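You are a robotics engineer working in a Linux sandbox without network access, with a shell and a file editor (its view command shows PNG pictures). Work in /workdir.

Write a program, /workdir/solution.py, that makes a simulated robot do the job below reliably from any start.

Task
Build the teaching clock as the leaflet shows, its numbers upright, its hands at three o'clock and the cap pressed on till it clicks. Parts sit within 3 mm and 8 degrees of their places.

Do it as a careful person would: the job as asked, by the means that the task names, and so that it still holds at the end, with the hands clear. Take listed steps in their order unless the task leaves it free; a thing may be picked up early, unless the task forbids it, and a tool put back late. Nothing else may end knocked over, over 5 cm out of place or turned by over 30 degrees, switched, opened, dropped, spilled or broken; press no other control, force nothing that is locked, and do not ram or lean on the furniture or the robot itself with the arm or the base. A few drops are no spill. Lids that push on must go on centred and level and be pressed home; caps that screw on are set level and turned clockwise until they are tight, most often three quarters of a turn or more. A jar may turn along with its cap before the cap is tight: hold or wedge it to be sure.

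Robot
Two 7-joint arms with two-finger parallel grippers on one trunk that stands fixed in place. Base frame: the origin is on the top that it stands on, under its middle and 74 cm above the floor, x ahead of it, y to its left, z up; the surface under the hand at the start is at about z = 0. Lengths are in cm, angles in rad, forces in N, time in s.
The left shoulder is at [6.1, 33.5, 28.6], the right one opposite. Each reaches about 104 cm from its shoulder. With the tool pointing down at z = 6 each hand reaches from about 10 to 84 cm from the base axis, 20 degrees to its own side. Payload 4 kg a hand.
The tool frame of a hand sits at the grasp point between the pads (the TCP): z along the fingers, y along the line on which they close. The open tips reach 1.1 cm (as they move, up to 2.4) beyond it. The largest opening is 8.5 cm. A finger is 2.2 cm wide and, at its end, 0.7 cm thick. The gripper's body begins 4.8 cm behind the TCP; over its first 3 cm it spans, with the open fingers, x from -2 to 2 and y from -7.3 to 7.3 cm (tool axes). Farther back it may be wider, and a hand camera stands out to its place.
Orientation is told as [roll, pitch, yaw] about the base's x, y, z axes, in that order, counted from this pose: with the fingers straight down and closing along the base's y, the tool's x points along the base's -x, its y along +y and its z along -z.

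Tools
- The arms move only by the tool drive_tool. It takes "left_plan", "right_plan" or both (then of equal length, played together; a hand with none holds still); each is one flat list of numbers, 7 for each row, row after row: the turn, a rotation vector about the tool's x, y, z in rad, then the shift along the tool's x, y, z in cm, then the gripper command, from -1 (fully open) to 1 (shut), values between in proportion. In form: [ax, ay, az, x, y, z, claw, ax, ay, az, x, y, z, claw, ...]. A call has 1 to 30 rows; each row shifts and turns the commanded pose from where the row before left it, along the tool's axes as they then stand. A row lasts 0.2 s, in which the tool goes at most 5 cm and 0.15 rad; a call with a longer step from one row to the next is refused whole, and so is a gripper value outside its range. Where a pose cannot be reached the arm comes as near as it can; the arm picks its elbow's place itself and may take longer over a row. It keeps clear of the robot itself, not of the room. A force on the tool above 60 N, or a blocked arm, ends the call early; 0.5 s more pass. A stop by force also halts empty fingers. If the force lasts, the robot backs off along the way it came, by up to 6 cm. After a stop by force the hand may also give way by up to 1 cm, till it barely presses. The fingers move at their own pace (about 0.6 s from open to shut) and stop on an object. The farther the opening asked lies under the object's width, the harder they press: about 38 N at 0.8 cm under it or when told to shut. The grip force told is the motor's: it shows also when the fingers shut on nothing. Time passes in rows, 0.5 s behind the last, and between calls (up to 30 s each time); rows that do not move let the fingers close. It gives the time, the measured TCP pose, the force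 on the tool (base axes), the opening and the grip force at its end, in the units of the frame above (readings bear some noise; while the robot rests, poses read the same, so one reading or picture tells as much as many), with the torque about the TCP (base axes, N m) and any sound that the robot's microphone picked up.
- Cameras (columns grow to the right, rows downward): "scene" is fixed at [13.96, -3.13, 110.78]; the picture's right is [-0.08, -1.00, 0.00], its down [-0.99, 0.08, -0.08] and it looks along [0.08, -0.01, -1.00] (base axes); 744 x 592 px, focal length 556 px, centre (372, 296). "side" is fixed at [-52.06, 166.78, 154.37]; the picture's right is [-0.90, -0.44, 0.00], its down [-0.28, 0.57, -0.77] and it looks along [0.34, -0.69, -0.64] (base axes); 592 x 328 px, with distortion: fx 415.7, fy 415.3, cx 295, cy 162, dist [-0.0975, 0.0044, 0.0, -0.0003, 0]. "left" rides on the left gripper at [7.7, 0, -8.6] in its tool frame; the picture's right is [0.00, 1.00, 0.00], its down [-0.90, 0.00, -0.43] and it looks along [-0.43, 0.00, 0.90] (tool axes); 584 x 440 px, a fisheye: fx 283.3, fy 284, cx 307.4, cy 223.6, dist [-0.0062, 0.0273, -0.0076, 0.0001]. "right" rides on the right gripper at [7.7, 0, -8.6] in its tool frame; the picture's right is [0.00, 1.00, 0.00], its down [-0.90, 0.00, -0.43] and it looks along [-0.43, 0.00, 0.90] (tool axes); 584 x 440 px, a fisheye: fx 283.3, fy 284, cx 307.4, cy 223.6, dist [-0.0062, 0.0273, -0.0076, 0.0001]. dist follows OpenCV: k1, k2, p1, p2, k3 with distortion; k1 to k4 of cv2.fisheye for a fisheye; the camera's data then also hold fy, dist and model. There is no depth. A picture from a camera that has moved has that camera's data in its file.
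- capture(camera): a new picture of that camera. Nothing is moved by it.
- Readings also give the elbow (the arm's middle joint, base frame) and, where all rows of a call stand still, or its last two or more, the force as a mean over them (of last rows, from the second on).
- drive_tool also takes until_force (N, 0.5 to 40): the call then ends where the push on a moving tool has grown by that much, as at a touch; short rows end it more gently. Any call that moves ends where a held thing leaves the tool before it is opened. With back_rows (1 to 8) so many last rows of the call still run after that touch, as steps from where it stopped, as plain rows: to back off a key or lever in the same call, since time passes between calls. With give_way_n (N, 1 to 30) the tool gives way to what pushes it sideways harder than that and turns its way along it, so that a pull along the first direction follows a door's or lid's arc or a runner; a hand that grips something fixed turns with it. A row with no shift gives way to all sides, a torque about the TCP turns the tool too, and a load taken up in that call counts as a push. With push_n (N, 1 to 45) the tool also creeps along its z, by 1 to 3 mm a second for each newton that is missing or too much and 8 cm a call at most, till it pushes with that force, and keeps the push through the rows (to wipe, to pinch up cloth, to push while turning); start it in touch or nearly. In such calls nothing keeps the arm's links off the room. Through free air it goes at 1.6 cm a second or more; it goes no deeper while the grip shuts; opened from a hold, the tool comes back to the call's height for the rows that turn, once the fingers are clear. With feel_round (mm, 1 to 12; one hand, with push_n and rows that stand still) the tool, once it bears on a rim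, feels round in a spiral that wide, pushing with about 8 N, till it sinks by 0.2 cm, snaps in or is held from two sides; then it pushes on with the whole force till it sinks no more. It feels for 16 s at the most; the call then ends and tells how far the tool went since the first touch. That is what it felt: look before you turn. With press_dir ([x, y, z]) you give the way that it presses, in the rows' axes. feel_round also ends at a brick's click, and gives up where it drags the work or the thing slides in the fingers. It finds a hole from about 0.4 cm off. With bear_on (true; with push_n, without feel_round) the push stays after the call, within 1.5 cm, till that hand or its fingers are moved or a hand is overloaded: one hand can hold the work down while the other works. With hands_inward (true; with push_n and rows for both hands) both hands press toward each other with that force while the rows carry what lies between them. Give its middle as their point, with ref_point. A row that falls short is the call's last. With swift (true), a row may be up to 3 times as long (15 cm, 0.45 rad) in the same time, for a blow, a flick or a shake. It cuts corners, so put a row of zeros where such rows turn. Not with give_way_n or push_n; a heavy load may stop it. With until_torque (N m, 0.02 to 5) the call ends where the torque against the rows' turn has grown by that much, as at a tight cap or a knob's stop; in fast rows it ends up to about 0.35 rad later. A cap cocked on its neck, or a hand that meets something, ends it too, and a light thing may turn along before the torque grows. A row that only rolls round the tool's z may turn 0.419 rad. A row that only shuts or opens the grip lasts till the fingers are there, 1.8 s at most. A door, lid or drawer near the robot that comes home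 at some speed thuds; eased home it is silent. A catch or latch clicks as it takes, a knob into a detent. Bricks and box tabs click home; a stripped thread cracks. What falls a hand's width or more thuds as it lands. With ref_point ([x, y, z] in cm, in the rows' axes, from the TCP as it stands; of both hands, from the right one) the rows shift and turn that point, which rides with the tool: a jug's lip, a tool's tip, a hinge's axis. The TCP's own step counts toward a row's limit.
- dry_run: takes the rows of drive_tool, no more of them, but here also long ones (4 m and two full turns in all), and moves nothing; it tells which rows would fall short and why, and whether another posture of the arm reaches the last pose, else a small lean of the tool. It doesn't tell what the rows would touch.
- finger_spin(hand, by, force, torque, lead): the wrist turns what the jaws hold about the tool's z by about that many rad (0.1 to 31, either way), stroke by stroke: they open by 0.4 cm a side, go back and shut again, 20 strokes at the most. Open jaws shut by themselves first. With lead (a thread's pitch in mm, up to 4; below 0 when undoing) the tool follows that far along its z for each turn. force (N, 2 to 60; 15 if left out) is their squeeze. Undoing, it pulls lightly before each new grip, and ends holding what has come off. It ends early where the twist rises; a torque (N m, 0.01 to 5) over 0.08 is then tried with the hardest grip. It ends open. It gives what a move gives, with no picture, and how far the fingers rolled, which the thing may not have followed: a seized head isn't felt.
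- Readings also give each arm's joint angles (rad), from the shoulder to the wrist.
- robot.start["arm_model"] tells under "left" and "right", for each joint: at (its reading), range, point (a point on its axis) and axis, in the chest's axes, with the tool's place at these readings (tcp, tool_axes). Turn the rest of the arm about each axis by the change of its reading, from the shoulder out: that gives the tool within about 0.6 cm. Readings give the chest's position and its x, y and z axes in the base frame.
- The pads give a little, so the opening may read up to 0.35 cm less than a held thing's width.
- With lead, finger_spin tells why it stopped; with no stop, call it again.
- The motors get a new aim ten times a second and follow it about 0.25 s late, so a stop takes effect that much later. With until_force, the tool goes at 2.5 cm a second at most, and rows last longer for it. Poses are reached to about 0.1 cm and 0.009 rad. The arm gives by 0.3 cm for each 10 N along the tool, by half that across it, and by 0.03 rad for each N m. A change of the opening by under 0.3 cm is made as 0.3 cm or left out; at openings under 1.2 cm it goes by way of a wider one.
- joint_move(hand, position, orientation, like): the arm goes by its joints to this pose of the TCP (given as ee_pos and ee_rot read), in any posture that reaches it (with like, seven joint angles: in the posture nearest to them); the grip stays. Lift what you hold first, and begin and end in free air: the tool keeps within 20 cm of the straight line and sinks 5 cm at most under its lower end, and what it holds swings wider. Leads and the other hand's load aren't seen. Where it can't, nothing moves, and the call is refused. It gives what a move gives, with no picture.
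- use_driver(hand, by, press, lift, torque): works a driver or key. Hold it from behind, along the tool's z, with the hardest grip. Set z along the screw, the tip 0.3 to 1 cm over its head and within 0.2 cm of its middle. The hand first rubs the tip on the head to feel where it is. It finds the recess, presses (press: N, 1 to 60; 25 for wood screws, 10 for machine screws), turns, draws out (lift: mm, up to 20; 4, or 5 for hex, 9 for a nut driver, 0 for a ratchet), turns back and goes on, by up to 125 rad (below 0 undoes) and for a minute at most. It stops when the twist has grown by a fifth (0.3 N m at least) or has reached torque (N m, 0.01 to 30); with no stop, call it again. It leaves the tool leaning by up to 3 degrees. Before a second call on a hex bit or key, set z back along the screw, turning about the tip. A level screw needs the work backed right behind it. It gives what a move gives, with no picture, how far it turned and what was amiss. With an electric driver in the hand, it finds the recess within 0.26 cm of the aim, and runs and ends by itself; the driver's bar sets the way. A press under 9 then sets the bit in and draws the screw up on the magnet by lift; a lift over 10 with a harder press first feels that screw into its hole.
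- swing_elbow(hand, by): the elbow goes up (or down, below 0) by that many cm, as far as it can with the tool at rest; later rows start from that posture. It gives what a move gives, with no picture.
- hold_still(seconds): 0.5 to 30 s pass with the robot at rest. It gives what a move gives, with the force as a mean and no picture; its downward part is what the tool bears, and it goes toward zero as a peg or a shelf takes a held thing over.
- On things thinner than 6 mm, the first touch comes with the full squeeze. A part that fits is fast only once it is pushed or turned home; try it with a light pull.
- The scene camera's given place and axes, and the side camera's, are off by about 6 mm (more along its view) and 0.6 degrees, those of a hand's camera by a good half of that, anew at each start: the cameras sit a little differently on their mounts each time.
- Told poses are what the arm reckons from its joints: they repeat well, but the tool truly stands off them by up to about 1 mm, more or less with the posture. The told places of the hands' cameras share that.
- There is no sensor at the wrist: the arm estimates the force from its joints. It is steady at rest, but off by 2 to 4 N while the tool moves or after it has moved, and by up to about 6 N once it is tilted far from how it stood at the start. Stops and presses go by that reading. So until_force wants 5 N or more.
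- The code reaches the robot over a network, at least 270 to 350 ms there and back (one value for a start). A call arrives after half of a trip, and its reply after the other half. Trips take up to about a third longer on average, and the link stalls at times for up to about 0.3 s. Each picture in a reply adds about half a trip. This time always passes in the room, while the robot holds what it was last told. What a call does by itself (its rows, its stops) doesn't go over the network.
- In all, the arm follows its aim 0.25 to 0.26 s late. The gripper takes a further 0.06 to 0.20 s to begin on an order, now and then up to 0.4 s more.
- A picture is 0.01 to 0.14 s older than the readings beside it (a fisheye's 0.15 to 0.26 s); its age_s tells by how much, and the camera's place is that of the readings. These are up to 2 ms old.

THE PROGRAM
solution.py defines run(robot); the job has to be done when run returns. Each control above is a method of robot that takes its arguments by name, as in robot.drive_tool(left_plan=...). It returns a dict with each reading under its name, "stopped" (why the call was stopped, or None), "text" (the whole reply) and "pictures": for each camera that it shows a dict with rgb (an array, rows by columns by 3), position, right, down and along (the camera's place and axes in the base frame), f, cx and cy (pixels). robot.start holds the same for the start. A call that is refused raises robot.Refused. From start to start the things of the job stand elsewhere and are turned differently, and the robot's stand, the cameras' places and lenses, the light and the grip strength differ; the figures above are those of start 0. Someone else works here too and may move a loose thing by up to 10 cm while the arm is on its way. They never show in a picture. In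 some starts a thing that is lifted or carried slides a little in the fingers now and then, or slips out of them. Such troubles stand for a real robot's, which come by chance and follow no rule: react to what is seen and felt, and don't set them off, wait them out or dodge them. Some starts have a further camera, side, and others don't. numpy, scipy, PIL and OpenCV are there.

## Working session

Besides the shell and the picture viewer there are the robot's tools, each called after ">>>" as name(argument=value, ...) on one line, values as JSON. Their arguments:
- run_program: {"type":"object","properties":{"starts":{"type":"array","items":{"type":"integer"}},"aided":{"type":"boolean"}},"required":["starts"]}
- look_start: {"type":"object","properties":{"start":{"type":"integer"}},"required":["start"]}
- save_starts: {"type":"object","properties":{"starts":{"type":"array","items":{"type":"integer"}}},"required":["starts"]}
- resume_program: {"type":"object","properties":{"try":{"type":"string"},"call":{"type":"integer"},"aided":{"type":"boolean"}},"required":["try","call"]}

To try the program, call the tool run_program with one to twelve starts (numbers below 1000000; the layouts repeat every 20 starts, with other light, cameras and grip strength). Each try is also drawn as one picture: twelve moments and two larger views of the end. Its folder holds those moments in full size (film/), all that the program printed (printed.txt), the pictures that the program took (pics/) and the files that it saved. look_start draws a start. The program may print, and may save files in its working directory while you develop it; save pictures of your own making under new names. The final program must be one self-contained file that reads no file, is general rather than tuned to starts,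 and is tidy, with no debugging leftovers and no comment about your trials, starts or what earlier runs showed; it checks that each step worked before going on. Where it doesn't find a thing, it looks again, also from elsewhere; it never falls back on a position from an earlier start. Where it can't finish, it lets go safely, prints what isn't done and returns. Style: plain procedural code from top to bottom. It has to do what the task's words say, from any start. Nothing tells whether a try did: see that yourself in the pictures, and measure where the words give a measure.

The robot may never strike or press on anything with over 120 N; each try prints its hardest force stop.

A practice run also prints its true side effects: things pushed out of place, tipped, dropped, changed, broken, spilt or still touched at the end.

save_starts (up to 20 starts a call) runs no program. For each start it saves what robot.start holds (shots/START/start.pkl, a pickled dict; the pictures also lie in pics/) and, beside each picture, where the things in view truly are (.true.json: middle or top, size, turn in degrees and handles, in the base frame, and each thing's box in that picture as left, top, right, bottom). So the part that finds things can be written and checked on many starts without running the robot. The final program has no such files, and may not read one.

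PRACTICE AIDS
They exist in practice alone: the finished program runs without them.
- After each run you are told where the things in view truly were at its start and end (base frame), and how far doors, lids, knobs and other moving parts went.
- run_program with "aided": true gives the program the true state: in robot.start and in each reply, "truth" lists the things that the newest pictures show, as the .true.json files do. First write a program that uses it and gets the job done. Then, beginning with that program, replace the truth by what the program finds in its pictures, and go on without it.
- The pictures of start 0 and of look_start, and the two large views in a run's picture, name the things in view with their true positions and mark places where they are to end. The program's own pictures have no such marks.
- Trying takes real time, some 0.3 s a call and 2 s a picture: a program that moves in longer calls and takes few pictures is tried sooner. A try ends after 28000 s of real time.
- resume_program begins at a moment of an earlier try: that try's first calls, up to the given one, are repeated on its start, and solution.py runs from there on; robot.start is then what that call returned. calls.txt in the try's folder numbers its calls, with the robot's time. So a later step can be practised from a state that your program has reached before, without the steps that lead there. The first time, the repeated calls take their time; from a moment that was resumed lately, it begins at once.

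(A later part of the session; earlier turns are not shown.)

```bash
cd /workdir/dev; cat s4_job.py; cat hooks.py
```

```text
# ---------------------------------------------------------------- looking around

def scene_view(job):
    for arm in job["arms"]:
        park(job, arm)
    return make_view(job["robot"].capture(camera="scene")["pictures"]["scene"], gains=job["scene_gains"])


def viewpoints(job, arms, point, distance):
    """Tool poses from which a hand's camera looks down on point, the best first."""
    found = []
    for arm in arms:
        room = surroundings(job, arm)
        for yaw in np.arange(-1.6, 1.7, 0.4):
            for pitch in (0.25, 0.45, 0.65):
                T = tool_pose(point, yaw, pitch) @ pose(np.array([0.24, 0, -0.97]) * distance - CAMERA)
                swivel, leeway = best_posture(arm, [T, raised(T, max(TRAVEL_HEIGHT - T[2, 3], 0))])
                if leeway > 0.1 and clearance(T, FULL_GAP, room) > 0:
                    cost = (pitch - leeway + 0.2 * abs(yaw) + 0.03 * norm(point - arm["shoulder"])
                            + 0.08 * twist(job, arm, T, swivel))
                    found.append(dict(arm=arm, tool=T, swivel=swivel, yaw=yaw, cost=cost))
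    return sorted(found, key=lambda viewpoint: viewpoint["cost"])


def look_from(job, choices):
    """The view from the first of these viewpoints that the arm gets to, or None."""
    for viewpoint in choices[:4]:
        arm = viewpoint["arm"]
        take_turn(job, arm)
        arm["gap"] = FULL_GAP
        if travel(job, arm, viewpoint["tool"], viewpoint["swivel"]):
            return look(job, arm)
    return None


def look_at(job, spot, attempt=0, distance=23.0):
    """Looks down on a spot of the table; each attempt does so from another side."""
    choices = viewpoints(job, job["arms"], np.r_[spot[:2], 1.0], distance)
    side = (0, 1.2, -1.2)[attempt % 3]
    return look_from(job, sorted(choices, key=lambda choice: choice["cost"] + 0.6 * abs(choice["yaw"] - side)))


def table_spots(first):
    spots = np.array([(x, y) for x in (18, 36, 52) for y in range(-54, 55, 18)], float)
    return spots[np.argsort(norm(spots - first[:2], axis=1))]


def set_face(job, face):
    job["face"] = flat(*face[:2, 3], 0, yaw_of(face))
    for part in KIT:
        if part["name"] in job["done"]:
            job["poses"][part["name"]] = job["face"] @ part["seat"]


def find_face(job, scene):
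    """Finds the face with the scene camera, or else with a hand's camera, and looks at it closely."""
    face, score = search_face(scene, (35, 0), 30)
    if score < 0.6:
        face, score = search_face(scene_view(job), (35, 0), 30)
    for attempt, spot in enumerate([(20, 0), (20, 20), (20, -20)] * 2):
        if score >= 0.6:
            spot = face[:2, 3]
            job.setdefault("backdrop", face)
        view = look_at(job, spot, attempt, 26.0)
        face, score = search_face(view, spot, 20) if view else (None, 0)
        if score >= 0.6:
            face = fit_face(view, face, play=0.5)[0]
            if face is not None:
                job.setdefault("backdrop", face)
                return set_face(job, face)
    raise Trouble("the clock face was not found")


def calibrate_camera(job, arm):
    """Learns how this hand's camera sits on its mount and its colour cast, from views of the dial."""
    views = []
    for yaw, distance, shift in ((0, 25, 0), (-0.8, 18, 3), (0.8, 18, -3), (1.6, 20, 2), (0, 18, 0), (-0.4, 22, -2)):
        choices = viewpoints(job, [arm], job["face"][:3, 3] + (0, shift, FACE_TOP), distance)
        view = look_from(job, sorted(choices, key=lambda c: c["cost"] + 2 * abs(c["yaw"] - yaw * arm["side"])))
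        views += [view] if view else []
        mount, face = calibrate(views, job["face"]) if len(views) >= 4 else (None, None)
        if mount is not None:
            for view in views:
                view["T"] = view["told"] @ mount
            arm["mount"], arm["gains"] = mount, white_gains(views, face)
            return set_face(job, face)
    raise Trouble(f"the {arm['name']} hand's camera did not see the dial well enough")


def on_leaflet(job, T):
    x, y, _ = carry(inv(job["backdrop"]), T[:3, 3])
    return abs(x) < 24 and y > 15.5


def floors_at(job, T):
    return (FACE_TOP,) if norm(T[:2, 3] - job["face"][:2, 3]) < FACE_RADIUS else (0.0, TRAY_FLOOR)


def standing_pose(job, view, part, rough, known=False):
    """The part's pose on the floor beneath it, if the view shows it upright near the rough pose.

    A known part that has not moved need only show its outline, as under glare.
    """
    T, sure, rim = measure_part(view, part, rough)
    floor = min(floors_at(job, T), key=lambda z: abs(z - T[2, 3]))
    ray = carry(T, np.array([0, 0, part["height"]])) - view["T"][:3, 3]
    standing = flat(*(T[:3, 3] + ray / ray[2] * (floor - T[2, 3])), yaw_of(T))
    if sure > 0.75 and abs(floor - T[2, 3]) < 0.7 and not on_leaflet(job, T):
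        return standing
    off = inv(rough) @ standing
    return rough if known and rim > 0.5 and norm(off[:2, 3]) < 0.25 and abs(yaw_of(off)) < 0.06 else None


def refresh(job, view, spot, half, target):
    """Checks the places of the loose parts around a spot, and looks for those that are not there."""
    for part in KIT:
        known = job["poses"].get(part["name"])
        if part["name"] in job["done"] or known is not None and norm(known[:2, 3] - spot[:2]) > half:
            continue
        T = None if known is None else standing_pose(job, view, part, known, True)
        if T is None:
            floors = [TRAY_FLOOR] + [FACE_TOP] * bool(norm(spot[:2] - job["face"][:2, 3]) < FACE_RADIUS + half)
            rough = [found for z in floors for found in search_part(view, part, spot[:2], half + 2, z, 2)]
            tries = (standing_pose(job, view, part, T) for T, _ in sorted(rough, key=lambda found: -found[1]))
            T = next((T for T in tries if T is not None), None)
        if T is not None:
            job["poses"][part["name"]] = T
            job["last_seen"][part["name"]] = T[:2, 3]
        elif part is target:
            job["poses"].pop(part["name"], None)


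def scene_spots(job, view, part):
    found = search_part(view, part, (32, 5), 62, TRAY_FLOOR, 5)
    return [T[:2, 3] for T, _ in found if not on_leaflet(job, T)][:3]


def spots_to_search(job, part):
    last = job["last_seen"].get(part["name"])
    if last is not None:
        yield from (last, last)
    yield from np.repeat(scene_spots(job, scene_view(job), part), 2, axis=0)
    yield from table_spots(job["face"][:2, 3] if last is None else last)


def locate(job, part):
    """Looks for a part where it was last seen, where the scene camera suggests, and then everywhere."""
    if part["name"] in job["poses"]:
        return
    for attempt, spot in enumerate(spots_to_search(job, part)):
        view = look_at(job, spot, attempt)
        if view:
            refresh(job, view, spot, 15, part)
        if part["name"] in job["poses"]:
            return
    raise Trouble(f"the {part['name']} was not found")


# ---------------------------------------------------------------- moving a part

def holds(job, plan):
    return abs(reading(job, plan["arm"], "finger_gap") - plan["width"]) < 0.55


def let_go(job, plan):
    arm = plan["arm"]
    set_gap(job, arm, plan["width"] + 0.8)
    drive(job, arm, [raised(aim_of(job, arm), 3.0)], step=1.0)


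def pick(job, part, plan):
    """Takes a last look from just above the part and grips it. Gives its pose in the tool's frame."""
    arm, name = plan["arm"], part["name"]
    planned = job["poses"][name]
    lift = 4.3 - max(part["height"] - 1.15, 0)
    take_turn(job, arm)
    arm["gap"] = plan["opening"]
    if not travel(job, arm, raised(planned @ plan["grip"], lift), plan["swivel"]):
        job["failures"][name, plan["side"], plan["pitch"]] += 5
        return None
    refresh(job, look(job, arm), planned[:2, 3], 9, part)
    start = job["poses"].get(name)
    if start is None or norm(start[:2, 3] - planned[:2, 3]) > 1 or abs(yaw_of(inv(planned) @ start)) > 0.15:
        return None
    things, tool = things_around(job, part), start @ plan["grip"]
    if clearance(tool, plan["opening"], things) <= 0:
        return None
    whole_way = [start, *carry_path(part, start, plan["goal"], things), plan["goal"]]
    if not in_reach(job, arm, [T @ plan["grip"] for T in whole_way]):
        job["failures"][name, plan["side"], plan["pitch"]] += 5
        return None
    if drive(job, arm, [raised(tool, lift - 0.5), tool], step=0.4, until_force=10):
        set_gap(job, arm, 0)
        if holds(job, plan):
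            return inv(tcp(job, arm)) @ start
        set_gap(job, arm, plan["opening"])
    drive(job, arm, [raised(tool, lift)], step=1.0)
    return None


def held_pose(view, part, expected):
    """The pose of the part in the fingers, which may have slid; None if the view does not show it."""
    doubt = (0.5, 0.5, 0.2, 0.01, 0.01, 0.001 if part["round"] else 0.2)
    T, rim, marks = fit_part(view, part, expected, doubt)
    return T if rim > 0.4 and marks > 0.4 else None


def insert(job, part, plan, hold):
    """Lines the held part up with its seat by sight and lowers it in. Tells whether it went in."""
    arm = plan["arm"]
    for _ in range(5):
        if not holds(job, plan):
            return False
        view = look(job, arm)
        seen = held_pose(view, part, tcp(job, arm) @ hold)
        if seen is not None:
            hold = inv(tcp(job, arm)) @ seen
        face = fit_face(view, job["face"])[0]
        if face is None:
            face = job["face"]
        set_face(job, face)
        goal = face @ part["seat"]
        if part["round"]:
            goal = goal @ flat(0, 0, 0, yaw_of(inv(goal) @ tcp(job, arm) @ hold))
        tool, depth = goal @ inv(hold), part["mouth"] - part["seat"][2, 3]
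        off = inv(goal) @ tcp(job, arm) @ hold
        if norm(off[:2, 3]) > 0.4 or norm(turn_of(off)) > 0.06:
            drive(job, arm, [raised(tool, max(off[2, 3], depth + 0.6))], step=1.0)
            continue
        drive(job, arm, [raised(tool, depth + 0.35)], step=1.0)
        drive(job, arm, [raised(tool, 0.05)], step=0.15, until_force=9)
        if tcp(job, arm)[2, 3] - tool[2, 3] < depth - 0.55 and holds(job, plan):
            return True
        drive(job, arm, [raised(tool, depth + 0.8)], step=1.0)
    return False


def is_seated(job, view, part):
    face = fit_face(view, job["face"])[0]
    seat = (job["face"] if face is None else face) @ part["seat"]
    sunk = FACE_TOP - POCKET_FLOOR if part["ink"] else 0.0
    T, rim, marks = fit_part(view, part, seat, (0.3, 0.3, 0.3, 0.03, 0.03, 0.001 if part["round"] else 0.2), sunk)
    off = inv(seat) @ T
    return rim > 0.35 and norm(off[:2, 3]) < 0.3 and abs(off[2, 3]) < 0.4 and norm(turn_of(off)) < 0.1


def install(job, part):
    name = part["name"]
    for _ in range(10):
        locate(job, part)
        start, goal = job["poses"][name], job["face"] @ part["seat"]
        if part["round"]:
            goal = flat(*goal[:3, 3], yaw_of(start))
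        plans = plan_moves(job, part, start, goal)
        if not plans:
            raise Trouble(f"the {name} is out of reach")
        plan = plans[0]
        arm = plan["arm"]
        hold = pick(job, part, plan)
        if hold is None:
            job["failures"][name, plan["side"]] += 0.3
            continue
        path = carry_path(part, job["poses"].pop(name), goal, things_around(job, part))
        drive(job, arm, [T @ inv(hold) for T in path], step=3.0)
        inserted = insert(job, part, plan, hold)
        job["last_seen"][name] = (tcp(job, arm) @ hold)[:2, 3]
        if inserted and part is CAP:
            drive(job, arm, [raised(tcp(job, arm), -2.2)], step=0.1, until_force=40)
            clicked = "heard" in job["reply"]
        let_go(job, plan)
        if inserted and (is_seated(job, look(job, arm), part) or part is CAP):
            job["done"].add(name)
            return set_face(job, job["face"])
    raise Trouble(f"the {name} did not go into its place")


def run(robot):
    job = dict(robot=robot, reply=robot.start, arms=[make_arm(robot.start, name) for name in ("left", "right")],
               face=None, scene_gains=1.0, poses={}, last_seen={}, done=set(), failures=defaultdict(float))
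    try:
        picture = robot.start["pictures"]["scene"]
        find_face(job, make_view(picture))
        for arm in job["arms"]:
            calibrate_camera(job, arm)
        job["scene_gains"] = white_gains([make_view(picture)], job["face"])
        scene = make_view(picture, gains=job["scene_gains"])
        for part in KIT:
            for spot in scene_spots(job, scene, part)[:1]:
                job["last_seen"][part["name"]] = spot
        for part in KIT:
            locate(job, part)
        for part in KIT:
            install(job, part)
    except Trouble as trouble:
        print("Not finished:", trouble)
    for arm in job["arms"]:
        park(job, arm)


# ================================================================ dev hooks
import pickle, time, sys, traceback
np.set_printoptions(precision=2, suppress=True, linewidth=200)
LOG = []
DEV = dict(n=0, truth={}, job=None)
NAMES = ['square','oval','triangle','diamond','pentagon','trapezium','oblong','octagon','half-round','slanted','hexagon','round','hour','spacer','minute','cap']
def _p6(T): return None if T is None else np.r_[T[:3,3], np.degrees(turn_of(T))]
class _Robot:
    def __init__(s, r): s.r = r; s.start = r.start; s.Refused = r.Refused
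    def __getattr__(s, k):
        f = getattr(s.r, k)
        def g(**kw):
            DEV['n'] += 1
            who = '<'.join(fr.name for fr in traceback.extract_stack()[-2:-8:-1] if fr.name not in ('drive','w','_run','run','<module>'))
            try: r = f(**kw)
            except s.r.Refused as e:
                DEV['n'] -= 1; print('   REFUSED', k, who, e); raise
            if k == 'capture':
                job = DEV['job']; c = kw['camera']; arm = [a for a in job['arms'] if a['name'] == c] if job else []
                LOG.append(dict(n=DEV['n'], camera=c, who=who, truth=r.get('truth'), reply={a: b for a, b in job['reply'].items() if a not in ('pictures','truth','arm_model')} if job else None,
                    pic={a: b for a, b in r['pictures'][c].items() if a != 'rgb'}, mount=arm[0]['mount'] if arm else np.eye(4), gains=arm[0]['gains'] if arm else 1.0,
                    face=job and job['face'], poses=job and dict(job['poses']), part=DEV.get('part')))
                print(f"  #{DEV['n']} PIC{len(LOG)} {c} {who}")
            elif k == 'dry_run':
                if 'short' in r['text']: print(f"  #{DEV['n']} dry", r['text'][:300])
            else:
                h = kw.get('hand') or ('left' if 'left_plan' in kw else 'right')
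                extra = {a: b for a, b in r.items() if not a.startswith(('left','right','chest','truth','pictures','text','time','stopped'))}
                print(f"  #{DEV['n']} t{r['time_s']:.0f} {k[:5]} {h[0]} {who[:34]}", np.array(r[h+'_ee_pos']), 'F', np.array(r[h+'_wrist_force']), 'gap', r[h+'_finger_gap'], r[h+'_gripper_force'], *([np.array(r[h+'_joint angles'])] if k == 'joint_move' else []), r['stopped'] or '', extra or '')
                if DEV.get('text') or 'click' in r['text'] or 'thud' in r['text']: print('     TEXT', r['text'][:260].replace('\n', ' | '), '...', r['text'][-200:].replace('\n', ' | '))
            return r
        return g
def _wrap(name, show):
    f = globals().get(name)
    if f is None: return
    def w(*a, **k):
        if a and isinstance(a[0], dict) and 'robot' in a[0]: DEV['job'] = a[0]
        if name == 'install': DEV['part'] = a[1]['name']; print('=====', a[1]['name'])
        r = f(*a, **k); show(r, *a, **k); return r
    globals()[name] = w
_wrap('install', lambda *a: 0)
_wrap('look', lambda *a: 0)
_wrap('scene_view', lambda *a: 0)
_wrap('calibrate_camera', lambda r, job, arm: print('CAL', arm['name'], _p6(arm['mount']), arm['gains'], _p6(job['face'])))
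_wrap('plan_moves', lambda r, job, part, s, g, *a: print('  plan', part['name'], _p6(s), len(r), [(p['side'][0], float(p['side'][1]), float(p['pitch']), int(p['swivel']), round(float(p['cost']), 2)) for p in r[:2]]))
_wrap('pick', lambda r, *a: print('  pick', 'ok' if r is not None else 'FAILED'))
_wrap('held_pose', lambda r, view, part, e: print('  held', None if r is None else _p6(inv(e) @ r)))
_wrap('is_seated', lambda r, *a: print('  seated', r))
_wrap('insert', lambda r, *a: print('  insert', r))
def _fp(r, view, part, start, doubt, sunk=0.0, **k):
    who = traceback.extract_stack()[-3].name
    if who in ('held_pose', 'is_seated'): print('    fit', who, _p6(inv(start) @ r[0]), np.round(r[1:], 2))
    LOG[-1].setdefault('fits', []).append((who, part['name'], start, r))
_wrap('fit_part', _fp)
def _ff(r, view, face, **k):
    if traceback.extract_stack()[-3].name != 'calibrate': print('    face', None if r[0] is None else _p6(inv(face) @ r[0]), len(r[1]['points']))
_wrap('fit_face', _ff)
def _rf(r, job, view, spot, half, target):
    old = LOG[-1]['poses']
    print('    saw', target['name'], _p6(job['poses'].get(target['name'])), {k: str(_p6(v)[[0,1,2,5]]) for k, v in job['poses'].items() if k not in old or norm(old[k][:3,3]-v[:3,3]) > .35})
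_wrap('refresh', _rf)
_run = run
def run(robot):
    try: _run(_Robot(robot))
    finally:
        pickle.dump(LOG, open('log.pk', 'wb')); print('cpu', time.process_time()); print(' ' * 1500)
```

```bash
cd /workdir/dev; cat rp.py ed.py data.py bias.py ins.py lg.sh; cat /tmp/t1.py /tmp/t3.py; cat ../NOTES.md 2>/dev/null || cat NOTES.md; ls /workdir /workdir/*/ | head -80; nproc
```

```text
exec(open('/workdir/dev/tv.py').read()); exec(open('/workdir/dev/s3_arm.py').read()); exec(open('/workdir/dev/s4_job.py').read())
import os
PART={p['name']:p for p in KIT}
def p6(T): return None if T is None else np.r_[T[:3,3],np.degrees(turn_of(T))]
class Fake:
    def __init__(s,pic,c): s.d={'pictures':{c:pic}}
    def capture(s,camera): return s.d
def getlog(run):
    d=glob.glob('/workdir/runs/%s'%run+('' if 'start' in run else '*'))[0]; L=pickle.load(open(d+'/log.pk','rb'))
    F=sorted(f for f in glob.glob(d+'/pics/*.png') if not os.path.basename(f).startswith('000_'))
    assert len(F)==len(L),(len(F),len(L))
    for k,(e,f) in enumerate(zip(L,F)): e['file']=f; e['k']=k+1; e['run']=os.path.basename(d)
    return L
def getview(e):
    pic=dict(e['pic'],rgb=cv2.imread(e['file'])[...,::-1])
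    if e['camera']=='scene': return make_view(pic)
    return look(dict(robot=Fake(pic,e['camera']),reply=e['reply']),dict(name=e['camera'],mount=e['mount'],gains=e['gains']))
def show(v,pts=(),mask=True,label=''):
    im=(v['image'].clip(0,1)*255).astype(np.uint8).copy()
    if mask:
        c,_=cv2.findContours((v['free']>.5).astype(np.uint8),cv2.RETR_LIST,cv2.CHAIN_APPROX_NONE); cv2.drawContours(im,c,-1,(255,0,255),1)
    for p in pts: cv2.circle(im,(int(round(p[0])),int(round(p[1]))),1,(0,255,255),-1)
    cv2.putText(im,label,(4,16),0,.5,(255,255,255),1)
    return im

def sub(p,pairs):
    p='/workdir/dev/'+p; s=open(p).read()
    for a,b in pairs:
        assert a in s,a
        s=s.replace(a,b)
    open(p,'w').write(s)
def cut(p,a,b,new):
    p='/workdir/dev/'+p; s=open(p).read(); i=s.index(a); j=s.index(b,i) if b else len(s); open(p,'w').write(s[:i]+new+s[j:])
# standing-part samples: (view, part, true pose)
def samples(runs=('007',),old=True,near=16):
    S=[]
    if old:
      for run in ('005_start16','005_start17'):
        d='/workdir/runs/%s/'%run; ld=lambda f: pickle.load(open(d+f+'.pkl','rb'))
        for h in ('left','right'):
            P=[ld(f'face_{h}{k}') for k in (0,2,3,4)]; face=truths(P[0]['truth'])['teaching']
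            m,f=calibrate([make_view(p['pictures'][h]) for p in P],face)
            for n in NAMES:
                for kind in ('top_','obl_'):
                    p=ld(kind+n)
                    if h not in p['pictures']: continue
                    v=look(dict(robot=Fake(p['pictures'][h],h),reply=p['last']),dict(name=h,mount=m,gains=1.0))
                    for n2,T in truths(p['truth']).items():
                        if n2!='teaching': S.append((v,KIT[NAMES.index(n2)],T))
    for run in runs:
        for e in getlog(run):
            if e['camera']=='scene' or not e['truth'] or not ('pick' in e['who'] or 'locate' in e['who']) : continue
            v=getview(e)
            for t in e['truth']:
                n2=t['name'].split()[0]
                if n2 in NAMES and t['tilt']==0 and t['foot_top_z'][0]<.5: S.append((v,KIT[NAMES.index(n2)],truepose(t)))
    out=[]
    for v,p,T in S:
        c=carry(T,np.array([0,0,p['height']])); d=v['T'][:3,3]-c
        if norm(d)<near and d[2]>.75*norm(d) and sample(v['free'],project(v,carry(T,lifted(p['outline'],p['height'])))[None]).mean()>.7: out.append((v,p,T))
    return out
exec(open('/workdir/dev/rp.py').read())
import collections
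D=[]
for d in sorted(sum((glob.glob('/workdir/runs/%s*'%r) for r in sys.argv[1:]),[])):
    L=getlog(os.path.basename(d)); seen=set()
    for e in L:
        kind='held' if 'insert' in e['who'] else 'pick' if 'pick' in e['who'] else None
        if not kind or (kind,e['part']) in seen or e['part']=='cap': continue
        seen.add((kind,e['part'])); p=PART[e['part']]; n=NAMES[[q['name'] for q in KIT].index(e['part'])]
        t=truths(e['truth']); tr=[x for x in e['truth'] if x['name'].startswith(n)]
        if n not in t or tr[0]['tilt']>0: continue
        v=getview(e); v['image']=v['image'].astype(np.float16); v['free']=v['free'].astype(np.uint8); T=t[n]
        if kind=='held':
            face=fit_face(dict(v,image=v['image'].astype(np.float32),free=v['free'].astype(np.float32)),e['face'])[0]
            if face is None: continue
            T=face@inv(t['teaching'])@T
        D.append((kind,p,v,T))
for CREASE_SLOPE in (0,.4,.8):
    E=collections.defaultdict(list)
    for kind,p,v,T in D:
        v=dict(v,image=v['image'].astype(np.float32),free=v['free'].astype(np.float32))
        T2,rim,mk=fit_part([v],p,T,(.5,.5,.2,.01,.01,.001 if p['round'] else .2))
        if rim<.4: continue
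        err=T2[:3,3]-T[:3,3]; x=unit(v['T'][:2,3]-T[:2,3])
        E[p['name'],kind].append(np.r_[err[:2]@x,err[2],np.degrees(yaw_of(inv(T)@T2)),rim])
    print('slope',CREASE_SLOPE)
    for kind in ('held','pick'):
        M=np.array([np.mean(E[p['name'],kind],0) for p in KIT[:-1]]); A=np.vstack([E[p['name'],kind] for p in KIT[:-1]])
        print(kind,'rms',np.sqrt((A**2).mean(0)).round(3)); print('  lat',M[:,0].round(2)); print('  z  ',M[:,1].round(2)); print('  rim',M[:,3].round(2))
import sys,re,glob,collections,numpy as np
np.set_printoptions(precision=2,suppress=True,linewidth=200)
R=collections.defaultdict(list)
for f in sorted(sum((glob.glob('/workdir/runs/%s*/printed.txt'%r) for r in sys.argv[1:]),[])):
    run=f.split('/')[-2]
    for sec in open(f).read().split('===== ')[1:]:
        name=sec.split('\n')[0]
        R[name].append((run[:3]+':'+run.split('start')[1],len(re.findall('insert<.*stopped in',sec)),sec.count('left the tool'),sec.count('seated False'),sec.count('pick FAILED')))
for k,v in R.items(): print(k,len(v),'stops',[(a[0],a[1]) for a in v if a[1]],'slips',[(a[0],a[2]) for a in v if a[2]],'unseated',[a[0] for a in v if a[3]][:4],'pickfail',[(a[0],a[4]) for a in v if a[4]])
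#!/bin/sh
# lg.sh RUN 'part regex' [lines]
sed -n "/===== $2\$/,\$p" /workdir/runs/$1/printed.txt | grep -v "travel<\|^    face" | sed 's/; the commanded pose.*tool got//; s/; the commanded pose is now the measured one//; s/<install//; s/  */ /g' | cut -c1-170 | head -${3:-30}
exec(open('/workdir/dev/rp.py').read()); exec(open('/workdir/dev/data.py').read())
S=samples(('007','008_start0','008_start4','008_start9','008_start15'),near=26)
import random; random.seed(0); random.shuffle(S)
R=[];W=[];X=[];bad=[]
for v,p,T in S:
    T2,s,rim=measure_part(v,p,T); d=diff(T,T2)
    R.append([KIT.index(p),s,norm(d[:2]),d[2],0 if p['round'] else d[5]])
    if s<.75 or abs(R[-1][4])>3: bad.append(draw(v,p,T2,half=45,s=2)); cv2.putText(bad[-1],'%s %.2f %d'%(p['name'][-4:],s,R[-1][4]),(2,14),0,.5,(255,255,0),1)
    if p['name']=='block 8':
        T3=fit_part(v,p,T2@flat(0,0,0,np.pi),(1,1,.15,.003,.003,.3))[0]; W.append(number_match(v,p,T2)-number_match(v,p,T3))
    if len(X)<400:
        q=random.choice([q for q in KIT if q is not p and (q['hue']==p['hue'] or random.random()<.15 or (q['hue'] and p['hue'] and abs(q['hue']-p['hue'])<25))] or [CAP if p is not CAP else RING])
        X.append((round(measure_part(v,q,T@flat(0,0,0,random.random()*6.28))[1],2),p['name'],q['name']))
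R=np.array(R)
for k in range(16):
    r=R[R[:,0]==k]
    if len(r): print(KIT[k]['name'],len(r),np.percentile(r[:,1],[0,5,20,50]))
print('8 margin',np.sort(W)[:8]); print(sorted(X)[::-1][:12])
mont(bad[:60],10)
exec(open('/workdir/dev/tv.py').read()); exec(open('/workdir/dev/s3_arm.py').read())
for s in range(20):
    st=pickle.load(open(f'/workdir/shots/{s}/start.pkl','rb'))
    L=json.load(open(f'/workdir/shots/{s}/pics/000_scene.true.json'))['things']
    for f in glob.glob(f'/workdir/shots/{s}/pics/*.true.json'): L=L+json.load(open(f))['things']
    tr=truths(L)
    if 'hexagon' in tr and 'square' in tr: tr['cap']=flat(*(2*tr['hexagon'][:3,3]-tr['square'][:3,3]))
    job=dict(reply=st,arms=[make_arm(st,h) for h in('left','right')],face=tr['teaching'],backdrop=tr['teaching'],poses={p['name']:tr[n] for n,p in zip(NAMES,KIT) if n in tr})
    out=[];t0=time.time()
    for n,p in zip(NAMES,KIT):
        goal=job['face']@p['seat']
        if n not in tr: out.append('?'); continue
        if p['round']: goal=goal@flat(0,0,0,yaw_of(tr[n])-yaw_of(goal))
        P=plan_moves(job,p,tr[n],goal)
        out.append('%s:%s%.2f'%(n[:3],P[0]['key'][0][0],P[0]['key'][2]) if P else n[:3].upper()+':NONE')
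        job['poses'][p['name']]=goal
    print(s,tr['teaching'][:2,3],' '.join(out),round(time.time()-t0,1))
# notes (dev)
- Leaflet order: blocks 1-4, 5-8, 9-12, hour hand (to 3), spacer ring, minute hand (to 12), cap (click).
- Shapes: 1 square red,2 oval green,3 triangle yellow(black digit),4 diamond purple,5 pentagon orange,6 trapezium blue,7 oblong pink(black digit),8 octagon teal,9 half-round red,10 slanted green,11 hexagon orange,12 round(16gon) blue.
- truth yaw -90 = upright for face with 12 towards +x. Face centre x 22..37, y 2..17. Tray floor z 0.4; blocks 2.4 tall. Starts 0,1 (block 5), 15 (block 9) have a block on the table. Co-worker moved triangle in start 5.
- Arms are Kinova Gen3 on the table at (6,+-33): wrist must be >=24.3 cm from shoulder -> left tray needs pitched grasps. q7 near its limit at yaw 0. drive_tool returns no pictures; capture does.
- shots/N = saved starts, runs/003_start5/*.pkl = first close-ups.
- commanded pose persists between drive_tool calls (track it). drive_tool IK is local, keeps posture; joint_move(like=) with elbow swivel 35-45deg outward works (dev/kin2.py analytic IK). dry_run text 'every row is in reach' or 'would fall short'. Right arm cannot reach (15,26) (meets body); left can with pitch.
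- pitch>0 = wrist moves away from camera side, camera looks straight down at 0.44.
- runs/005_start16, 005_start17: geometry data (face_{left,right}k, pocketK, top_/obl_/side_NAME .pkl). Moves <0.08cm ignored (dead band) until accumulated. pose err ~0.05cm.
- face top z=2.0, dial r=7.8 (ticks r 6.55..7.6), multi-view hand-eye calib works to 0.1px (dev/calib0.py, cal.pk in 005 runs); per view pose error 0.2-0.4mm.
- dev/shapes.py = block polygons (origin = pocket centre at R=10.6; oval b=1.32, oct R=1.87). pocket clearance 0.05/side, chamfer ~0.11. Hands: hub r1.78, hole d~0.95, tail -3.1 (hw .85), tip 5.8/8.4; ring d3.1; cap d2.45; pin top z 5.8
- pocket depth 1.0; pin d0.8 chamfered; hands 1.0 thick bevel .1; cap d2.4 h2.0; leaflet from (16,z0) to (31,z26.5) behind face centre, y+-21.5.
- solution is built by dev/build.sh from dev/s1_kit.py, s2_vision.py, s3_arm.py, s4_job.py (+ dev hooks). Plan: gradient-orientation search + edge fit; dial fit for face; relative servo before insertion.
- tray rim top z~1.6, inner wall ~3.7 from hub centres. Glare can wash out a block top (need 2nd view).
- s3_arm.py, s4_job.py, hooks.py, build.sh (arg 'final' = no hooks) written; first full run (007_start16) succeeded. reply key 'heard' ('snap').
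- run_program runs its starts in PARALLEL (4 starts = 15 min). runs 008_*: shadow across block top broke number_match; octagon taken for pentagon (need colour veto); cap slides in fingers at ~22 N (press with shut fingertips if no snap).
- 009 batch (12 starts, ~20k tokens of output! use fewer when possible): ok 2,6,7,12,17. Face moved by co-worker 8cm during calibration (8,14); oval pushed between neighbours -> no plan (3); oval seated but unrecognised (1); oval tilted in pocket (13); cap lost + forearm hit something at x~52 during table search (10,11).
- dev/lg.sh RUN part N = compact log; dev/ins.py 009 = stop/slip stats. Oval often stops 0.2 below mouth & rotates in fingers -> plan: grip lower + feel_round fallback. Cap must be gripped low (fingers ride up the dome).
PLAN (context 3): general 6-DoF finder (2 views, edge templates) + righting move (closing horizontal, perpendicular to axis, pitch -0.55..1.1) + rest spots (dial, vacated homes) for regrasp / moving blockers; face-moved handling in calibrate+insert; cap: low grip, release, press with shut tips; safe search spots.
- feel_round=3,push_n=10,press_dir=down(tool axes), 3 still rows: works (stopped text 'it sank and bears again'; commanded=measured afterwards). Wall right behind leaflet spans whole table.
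/workdir:
NOTES.md
dev
pics
runs
shots
solution.py
start0

/workdir/dev/:
base.py
bias.py
build.sh
calib0.py
cam.py
data.py
ed.py
glyph.py
glyph2.py
gt.py
hooks.py
ink.pk
ins.py
kin.py
kin2.py
lg.sh
mont.py
rp.py
s1_kit.py
s2_vision.py
s3_arm.py
s4_job.py
shapes.py
tv.py

/workdir/pics/:

/workdir/runs/:
002_start5
003_start5
004_start5
005_start16
005_start17
006_start16
007_start16
008_start0
008_start15
008_start4
008_start9
009_start1
009_start10
009_start11
009_start12
009_start13
009_start14
009_start17
009_start2
009_start3
009_start6
009_start7
009_start8
010_start13

/workdir/shots/:
0
1
10
11
12
13
14
15
16
17
18
19
2
3
4
5
2
```

View /workdir/start0/pics/000_scene.png

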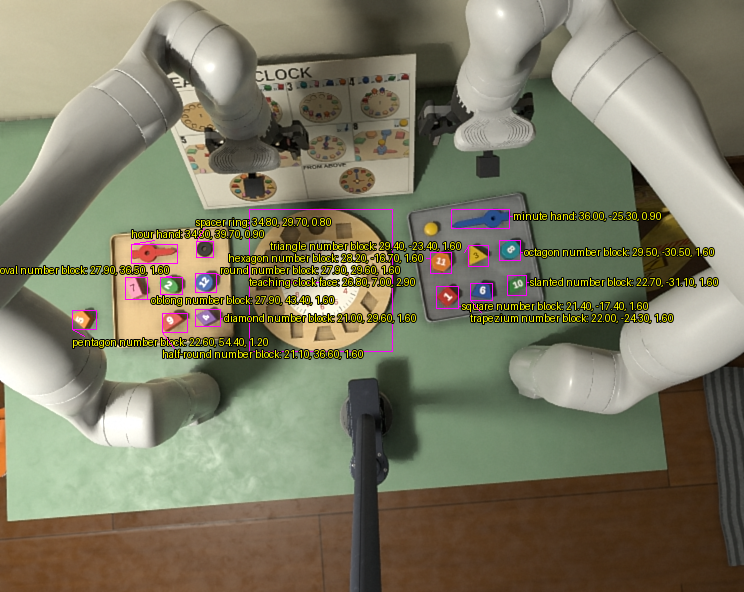

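```bash
cd /workdir/dev; cat tv.py; ./lg.sh 009_start2 'block.2' 22; ./lg.sh 009_start2 'hour.hand' 90; cat ../runs/010_start13/printed.txt | cut -c1-420 | head -30
```

```text
import sys,pickle,time,json,glob; sys.path.insert(0,'/workdir/dev')
exec(open('/workdir/dev/s1_kit.py').read()); exec(open('/workdir/dev/s2_vision.py').read())
from mont import mont,load
np.set_printoptions(precision=3,suppress=True,linewidth=170)
NAMES=['square','oval','triangle','diamond','pentagon','trapezium','oblong','octagon','half-round','slanted','hexagon','round','hour','spacer','minute','cap']
def truepose(t):
    n=t['name'].split()[0]
    if n=='teaching': return flat(*t['centre'][:2],0,np.radians(t['yaw']))
    p=KIT[NAMES.index(n)]; o=p['outline']; yaw=np.radians(t['yaw']+(90 if n in('hour','minute') else 0))
    return flat(*t['centre'][:2],t['foot_top_z'][0],yaw)@flat(*(-(o.max(0)+o.min(0))/2),0)
def truths(L): return {t['name'].split()[0]:truepose(t) for t in L if t['name'].split()[0] in NAMES+['teaching']}
def diff(A,B): D=inv(A)@B; return np.r_[B[:3,3]-A[:3,3],np.degrees(turn_of(D))]
def draw(view,part,T,half=60,s=3,sunk=0):
    e=part_edges(view,part,T,.1,sunk); u=project(view,carry(T,np.array([0,0,part['height']/2])))
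    M=np.array([[-s,0,half*s+s*u[0]],[0,-s,half*s+s*u[1]]])
    im=cv2.warpAffine((view['image'].clip(0,1)*255).astype(np.uint8),M,(2*half*s,2*half*s),flags=cv2.INTER_CUBIC)
    err=edge_errors(view,e,T)
    for p,w,r in zip(project(view,carry(T,e['points']))@M[:,:2].T+M[:,2],e['weights'],err): cv2.circle(im,(int(round(p[0])),int(round(p[1]))),1,(0,255,255) if w>.2 and abs(r)<w else (255,0,255),-1)
    return im
===== block 2
 plan block 2 [ 34.14 41.01 0.4 -0. -0. -122.58] 22 [('left', 270.0, 0.3, 0, -0.98), ('left', 270.0, 0.45, 0, -0.55)]
 #61 PIC16 left look<pick
 saw block 2 [ 34.11 41.07 0.4 -0. -0. -122.68] {}
 #63 t135 drive l pick [34.43 41.53 4.28] F [-1.7 -1. 2.8] gap 3.99 0.0 
 #64 t137 drive l set_gap<pick [34.45 41.54 4.3 ] F [-1.6 -0.9 2.8] gap 2.57 31.9 
 pick ok
 #65 t141 drive l install [37.21 3.31 8.15] F [ 0.5 0.6 -0.9] gap 2.57 31.4 
 #66 PIC17 left look<insert
 fit held_pose [ 0.01 -0.03 -0.02 0.11 -0.11 0.44] [0.96 1. ]
 held [ 0.01 -0.03 -0.02 0.11 -0.11 0.44]
 #67 t143 drive l insert [37.13 3.51 6.27] F [-0.7 0.2 1. ] gap 2.57 31.4 
 #68 t145 drive l insert [37.19 3.45 5.68] F [ 0.3 0.9 -0.3] gap 2.57 31.5 stopped in row 9 (left hand): the force on the tool changed by as much as was asked 
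 #69 t146 drive l insert [37.11 3.48 6.69] F [ 0.1 -0.9 0.2] gap 2.57 32.0 
 #70 PIC18 left look<insert
 fit held_pose [ 0. 0.04 -0.03 0.06 -0.09 -0.2 ] [0.98 1. ]
 held [ 0. 0.04 -0.03 0.06 -0.09 -0.2 ]
 #71 t148 drive l insert [37.1 3.48 6.23] F [0.5 0.7 0.6] gap 2.57 31.3 
 #72 t151 drive l insert [37.12 3.47 4.97] F [-0.9 1.3 1.5] gap 2.57 32.4 
 insert True
 #73 t152 drive l set_gap<let_go [37.13 3.47 5. ] F [-0.7 1.4 1.6] gap 3.37 0.0 
 #74 t154 drive l let_go [37.13 3.46 7.99] F [-2. -0.7 1. ] gap 3.37 0.0 
===== hour hand
 plan hour hand [ 40.81 45.89 0.4 0. 0. -87.38] 15 [('left', 270.0, 0.15, 0, -0.77), ('left', 270.0, 0.3, 0, -0.34)]
 #238 PIC53 left look<pick
 saw hour hand [ 40.8 45.79 0.4 0. 0. -87.46] {}
 #240 t453 drive l pick [40.81 46.04 2.95] F [2.5 0.5 1. ] gap 5.05 0.1 
 #241 t455 drive l set_gap<pick [40.82 46.06 2.98] F [2.3 0.6 1.3] gap 3.6 31.7 
 pick ok
 #242 t459 drive l install [31.85 12.3 9.16] F [ 1. 1.1 -1.7] gap 3.6 31.7 
 #243 PIC54 left look<insert
 fit held_pose [-0.08 0. -0.1 -0.02 0.34 0.01] [0.93 0.95]
 held [-0.08 0. -0.1 -0.02 0.34 0.01]
 #244 t461 drive l insert [31.78 12.32 8.74] F [1. 1.1 0.1] gap 3.6 32.0 
 #245 t467 drive l insert [31.74 12.31 4.78] F [3.6 1.6 0.2] gap 3.6 32.0 
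 insert True
 #246 t469 drive l set_gap<let_go [31.74 12.31 4.78] F [ 2.6 1.1 -0.2] gap 4.36 0.1 
 #247 t470 drive l let_go [31.81 12.27 7.8 ] F [ 0.5 -2.1 0. ] gap 4.36 0.0 
 #248 PIC55 left look
 fit is_seated [ 0. -0.02 -0.01 0.33 1.31 0.15] [0.89 0.51]
 seated True
===== spacer ring
 plan spacer ring [41.33 34.56 0.4 0. 0. 0. ] 172 [('left', 195.0, 0.15, 0, -0.43), ('left', 210.0, 0.15, 0, -0.43)]
 #252 PIC56 left look<pick
 saw spacer ring [41.25 34.6 0.4 0. 0. 0. ] {}
 #254 t481 drive l pick [41.17 34.88 2.96] F [-0.7 -0.6 2.1] gap 4.36 0.0 
 #255 t483 drive l set_gap<pick [41.18 34.88 3.01] F [ 0.2 0.7 -0.8] gap 3.17 31.7 
 pick ok
 #256 t487 drive l install [31.7 12.47 9.16] F [ 1. -0.1 1.5] gap 3.17 31.5 
 #257 PIC57 left look<insert
 fit held_pose [ 0. -0.11 0.13 0.03 0.01 0. ] [0.89 0.89]
 held [ 0. -0.11 0.13 0.03 0.01 0. ]
 #258 t489 drive l insert [31.73 12.55 8.56] F [ 0.8 -0.4 0.7] gap 3.17 31.1 
 #259 t494 drive l insert [31.7 12.44 5.63] F [0.2 0.8 8.7] gap 3.17 31.7 
 insert True
 #260 t496 drive l set_gap<let_go [31.7 12.44 5.63] F [0.5 0.4 1.8] gap 3.96 0.1 
 #261 t497 drive l let_go [31.75 12.49 8.39] F [-0.4 1.5 0.8] gap 3.96 0.1 
 #262 PIC58 left look
 fit is_seated [ 0.04 0.03 0.16 -0.41 -0.02 -0. ] [0.72 0.49]
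 seated True
===== minute hand
 plan minute hand [ 41.17 -26.6 0. 0. 0. 96.24] 15 [('right', 270.0, 0.15, 0, -0.73), ('right', 270.0, 0.3, 0, -0.31)]
 #267 PIC59 right look<pick
 saw minute hand [ 41.06 -26.52 0.4 0. 0. 96.31] {'minute hand': '[ 41.06 -26.52 0.4 96.31]'}
 #269 t518 drive r pick [ 41.1 -26.78 2.98] F [1.5 0.6 0.5] gap 5.02 0.0 
 #270 t520 drive r set_gap<pick [ 41.1 -26.8 3.02] F [1.8 0.3 0.2] gap 3.6 31.4 
 pick ok
 #271 t525 drive r install [31.48 12.13 9.14] F [1.6 0.8 0.4] gap 3.6 31.5 
 #272 PIC60 right look<insert
 fit held_pose [ 0.02 -0.04 -0.15 -0.08 0.61 -0.17] [0.89 0.76]
 held [ 0.02 -0.04 -0.15 -0.08 0.61 -0.17]
 #273 t527 drive r insert [31.51 11.94 8.67] F [0.7 1.3 0. ] gap 3.6 31.2 
 #274 t531 drive r insert [31.59 11.98 6.52] F [-1.5 1.9 0.6] gap 3.6 32.2 
 insert True
 #275 t532 drive r set_gap<let_go [31.64 11.96 6.51] F [ 0.9 0.6 -0.3] gap 4.36 0.2 
 #276 t534 drive r let_go [31.63 11.95 9.47] F [ 1.5 0.1 -0.1] gap 4.36 0.0 
 #277 PIC61 right look
 fit is_seated [-0. -0.01 -0.08 0.26 2.64 -0.24] [0.94 0.43]
 seated True
===== cap
 plan cap [ 39.45 -14.28 0.4 0. 0. -0. ] 314 [('right', 315.0, 0.3, 0, -0.81), ('right', 300.0, 0.3, 0, -0.81)]
 #281 PIC62 right look<pick
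 saw cap [ 39.82 -14.01 0.4 0. 0. 0. ] {'cap': '[ 39.82 -14.01 0.4 0. ]'}
 #283 t547 drive r pick [ 39.45 -14.35 3.87] F [ 1.8 0.3 -0.4] gap 3.89 0.0 
 #284 t548 drive r set_gap<pick [ 39.44 -14.35 3.84] F [ 1.9 0.1 -0.4] gap 2.57 32.3 
 pick ok
 #285 t552 drive r install [31.46 11.58 10. ] F [ 1.1 -0.1 1.1] gap 2.57 31.8 
 #286 PIC63 right look<insert
 fit held_pose [-0.07 -0.02 -0.06 -0.09 0.16 0. ] [0.76 1. ]
 held [-0.07 -0.02 -0.06 -0.09 0.16 0. ]
 #287 t554 drive r insert [31.5 11.7 9.65] F [0.9 0.9 0.2] gap 2.57 31.4 
 #288 t556 drive r insert [31.55 11.75 8.43] F [0.4 0.9 2. ] gap 2.57 31.9 
 insert True
 #289 t562 drive r install [31.59 11.79 8.01] F [-1.7 -8.5 32.5] gap 2.61 32.1 {'heard': 'snap'}
 #290 t564 drive r set_gap<let_go [31.58 11.78 7.91] F [-0.5 0. 0.8] gap 3.27 0.0 
 #291 t565 drive r let_go [31.59 11.7 9.34] F [ 0.9 1. -1. ] gap 3.27 0.1 
 #292 PIC64 right look
 fit is_seated [-0.18 0.19 0.48 -1.18 -0.91 0. ] [0.77 1. ]
 seated False
cpu 29.870758471
 
start 153.4 [32.11, -1.67, 6.21] [0.3, 0.5, -0.3] 2.56 None {}
    [([26.8, 7.0, 2.9], -90.0, 0), ([32.1, -2.2, 3.6], -90.0, 0)]
feel 156.9 [32.17, -1.7, 4.82] [0.6, 0.3, 0.1] 2.56 stopped in row 3 (left hand): it sank and bears again, or is held from two sides; the commanded pose is now the measured one {'the left tool went since the first touch': [0.03, -0.04, -0.8]}
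    [([26.8, 7.0, 2.9], -90.0, 0), ([32.1, -2.2, 2.2], -90.0, 0)]
time_s: 156.9
left_ee_pos: [32.17, -1.7, 4.82]
left_ee_rot: [0.003, 0.302, 1.564]
left_wrist_force: [0.6, 0.3, 0.1]
left_mean force: [0.0, 0.84, 4.55]
left_torque: [-0.2, 0.17, 0.31]
left_finger_gap: 2.56
left_gripper_force: 19.8
left_joint angles: [0.424, 0.672, -0.478, 2.107, 0.349, 0.218, 0.466]
left_elbow: [29.9, 22.9, 61.71]
right_ee_pos: [30.0, -49.97, 20.01]
right_ee_rot: [0.002, 0.299, -0.696]
right_wrist_force: [-1.4, 0.0, -2.4]
right_mean force: [-1.52, -0.05, -2.48]
right_torque: [-0.
still 158.6 [32.18, -1.69, 4.82] [0.6, -0.1, -0.1] 2.56 None {}
    [([26.8, 7.0, 2.9], -90.0, 0), ([32.1, -2.2, 2.2], -90.0, 0)]
down 160.6 [32.1, -1.7, 5.04] [0.3, -0.4, -0.4] 2.56 None {}
    [([26.8, 7.0, 2.9], -90.0, 0), ([32.1, -2.2, 2.4], -90.0, 0)]
open 162.5 [32.1, -1.7, 5.04] [0.3, -0.5, -0.2] 3.41 None {}
    [([26.8, 7.0, 2.9], -90.0, 0), ([32.2, -2.2, 2.2], -91.0, 0)]
```

```bash
cd /workdir/runs; ls 009_start2 | head; sed -n '287,292p' 009_start2/calls.txt | cut -c1-330; grep -c "face None" 009_start*/printed.txt 008*/printed.txt | tr '\n' ' '; cd ../dev; python3 ins.py 008 009; diff /tmp/dev_v1/s4_job.py s4_job.py && echo same; python3 -c "import mujoco" 2>&1 | tail -1
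```

```text
calls.txt
film
film.png
log.pk
pics
printed.txt
solution.py
287 553.9 s drive_tool
288 556.5 s drive_tool
289 561.5 s drive_tool
290 563.7 s drive_tool
291 565.3 s drive_tool
292 565.7 s capture
009_start1/printed.txt:0 009_start10/printed.txt:0 009_start11/printed.txt:0 009_start12/printed.txt:0 009_start13/printed.txt:0 009_start14/printed.txt:0 009_start17/printed.txt:0 009_start2/printed.txt:0 009_start3/printed.txt:0 009_start6/printed.txt:0 009_start7/printed.txt:0 009_start8/printed.txt:0 008_start0/printed.txt:0 008_start15/printed.txt:0 008_start4/printed.txt:0 008_start9/printed.txt:0 block 1 14 stops [('009:6', 1)] slips [] unseated [] pickfail []
block 2 14 stops [('008:0', 1), ('008:15', 1), ('008:4', 1), ('009:1', 5), ('009:13', 5), ('009:2', 1), ('009:6', 1)] slips [('008:4', 1)] unseated [] pickfail [('009:1', 9), ('009:13', 2), ('009:3', 1), ('009:7', 1)]
block 3 11 stops [] slips [] unseated [] pickfail [('008:0', 10), ('008:9', 2)]
block 4 10 stops [('009:17', 1)] slips [] unseated [] pickfail []
block 5 10 stops [('009:2', 1)] slips [] unseated [] pickfail [('008:15', 1), ('008:4', 10), ('008:9', 10)]
block 6 8 stops [('009:11', 4)] slips [] unseated [] pickfail []
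block 7 8 stops [('009:10', 1)] slips [] unseated [] pickfail []
block 8 8 stops [('009:6', 1)] slips [] unseated [] pickfail []
block 9 8 stops [] slips [] unseated [] pickfail [('008:15', 1), ('009:12', 1)]
block 10 8 stops [] slips [] unseated [] pickfail []
block 11 8 stops [] slips [] unseated [] pickfail []
block 12 8 stops [('009:17', 1), ('009:6', 1)] slips [] unseated [] pickfail [('009:2', 1)]
hour hand 8 stops [('009:11', 1)] slips [('009:11', 1)] unseated [] pickfail []
spacer ring 8 stops [('009:10', 1), ('009:12', 1), ('009:7', 1)] slips [] unseated [] pickfail []
minute hand 8 stops [] slips [] unseated [] pickfail []
cap 8 stops [('009:11', 5), ('009:12', 1)] slips [('009:10', 1), ('009:11', 2)] unseated ['008:15', '009:12', '009:17', '009:2'] pickfail [('009:17', 1)]
same
```

```bash
cd /workdir/runs; for r in 009_start2 009_start6 009_start7 009_start12 009_start17 008_start0 007_start16; do echo $r; sed -n '/===== cap/,$p' $r/printed.txt | grep -E "drive . (insert|install|set_gap<let|let_go)" | tail -4 | sed 's/  */ /g' | cut -c1-150; done
```

```text
009_start2
 #288 t556 drive r insert<install [31.55 11.75 8.43] F [0.4 0.9 2. ] gap 2.57 31.9 
 #289 t562 drive r install [31.59 11.79 8.01] F [-1.7 -8.5 32.5] gap 2.61 32.1 {'heard': 'snap'}
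 #290 t564 drive r set_gap<let_go<install [31.58 11.78 7.91] F [-0.5 0. 0.8] gap 3.27 0.0 
 #291 t565 drive r let_go<install [31.59 11.7 9.34] F [ 0.9 1. -1. ] gap 3.27 0.1 
009_start6
 #300 t614 drive r insert<install [31.37 6.83 8.44] F [1.3 0.9 2.2] gap 2.56 37.6 
 #301 t620 drive r install [31.47 6.83 7.34] F [ 1.3 -2.4 22. ] gap 2.56 37.5 {'heard': 'snap'}
 #302 t622 drive r set_gap<let_go<install [31.46 6.81 7.34] F [ 2.1 0.6 -1.6] gap 3.28 0.1 
 #303 t624 drive r let_go<install [31.36 6.84 9.14] F [-0.1 0.1 -2. ] gap 3.28 0.1 
009_start7
 #280 t564 drive r insert<install [26.54 6.69 8.47] F [3.5 1.2 2.6] gap 2.56 43.0 
 #281 t569 drive r install [26.5 6.62 8.14] F [ 1.2 -0.7 2.1] gap 2.56 42.5 stopped in row 22 (right hand): the force on the tool changed by as much a
 #282 t571 drive r set_gap<let_go<install [26.47 6.71 8.15] F [0.5 0.9 0.2] gap 3.24 0.0 
 #283 t572 drive r let_go<install [26.56 6.65 11.17] F [-0.1 -0.1 -0.6] gap 3.24 0.0 
009_start12
 #287 t555 drive r insert<install [26.23 7.14 8.43] F [ 0.7 -0.3 5.6] gap 2.52 28.9 
 #288 t560 drive r install [26.19 7.15 7.34] F [-0.4 -3.7 21.9] gap 2.56 28.9 {'heard': 'snap'}
 #289 t561 drive r set_gap<let_go<install [26.17 7.14 7.32] F [-0.4 1.1 -0.1] gap 3.28 0.1 
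 #290 t563 drive r let_go<install [26.15 7.09 9.29] F [ 0.2 1.1 -1.8] gap 3.28 0.1 
009_start17
 #297 t585 drive r insert<install [31.47 11.68 8.46] F [ 0. -1.8 3.9] gap 2.55 36.8 
 #298 t590 drive r install [31.65 11.79 7.42] F [ 1.6 -4.6 21.7] gap 2.55 36.2 {'heard': 'snap'}
 #299 t592 drive r set_gap<let_go<install [31.65 11.79 7.41] F [ 1.1 -0.9 1.4] gap 3.23 0.0 
 #300 t594 drive r let_go<install [31.45 11.62 9.31] F [-0.5 -0.1 0.6] gap 3.23 0.0 
008_start0
007_start16
 #404 t904 drive r install [37.77 7.28 7.36] F [-3.5 -3.2 21.5] gap 2.56 31.7 , 'heard': 'snap'}
 #405 t905 drive r install [37.77 7.28 7.36] F [-3.4 -3.2 21.7] gap 2.56 31.8 }
 #406 t907 drive r set_gap<let_go<install [37.77 7.28 7.35] F [-0.9 0.4 -0.5] gap 3.24 0.0 }
 #407 t909 drive r let_go<install [37.62 7.13 9.18] F [-0.4 0.3 -0.6] gap 3.24 0.1 }
```

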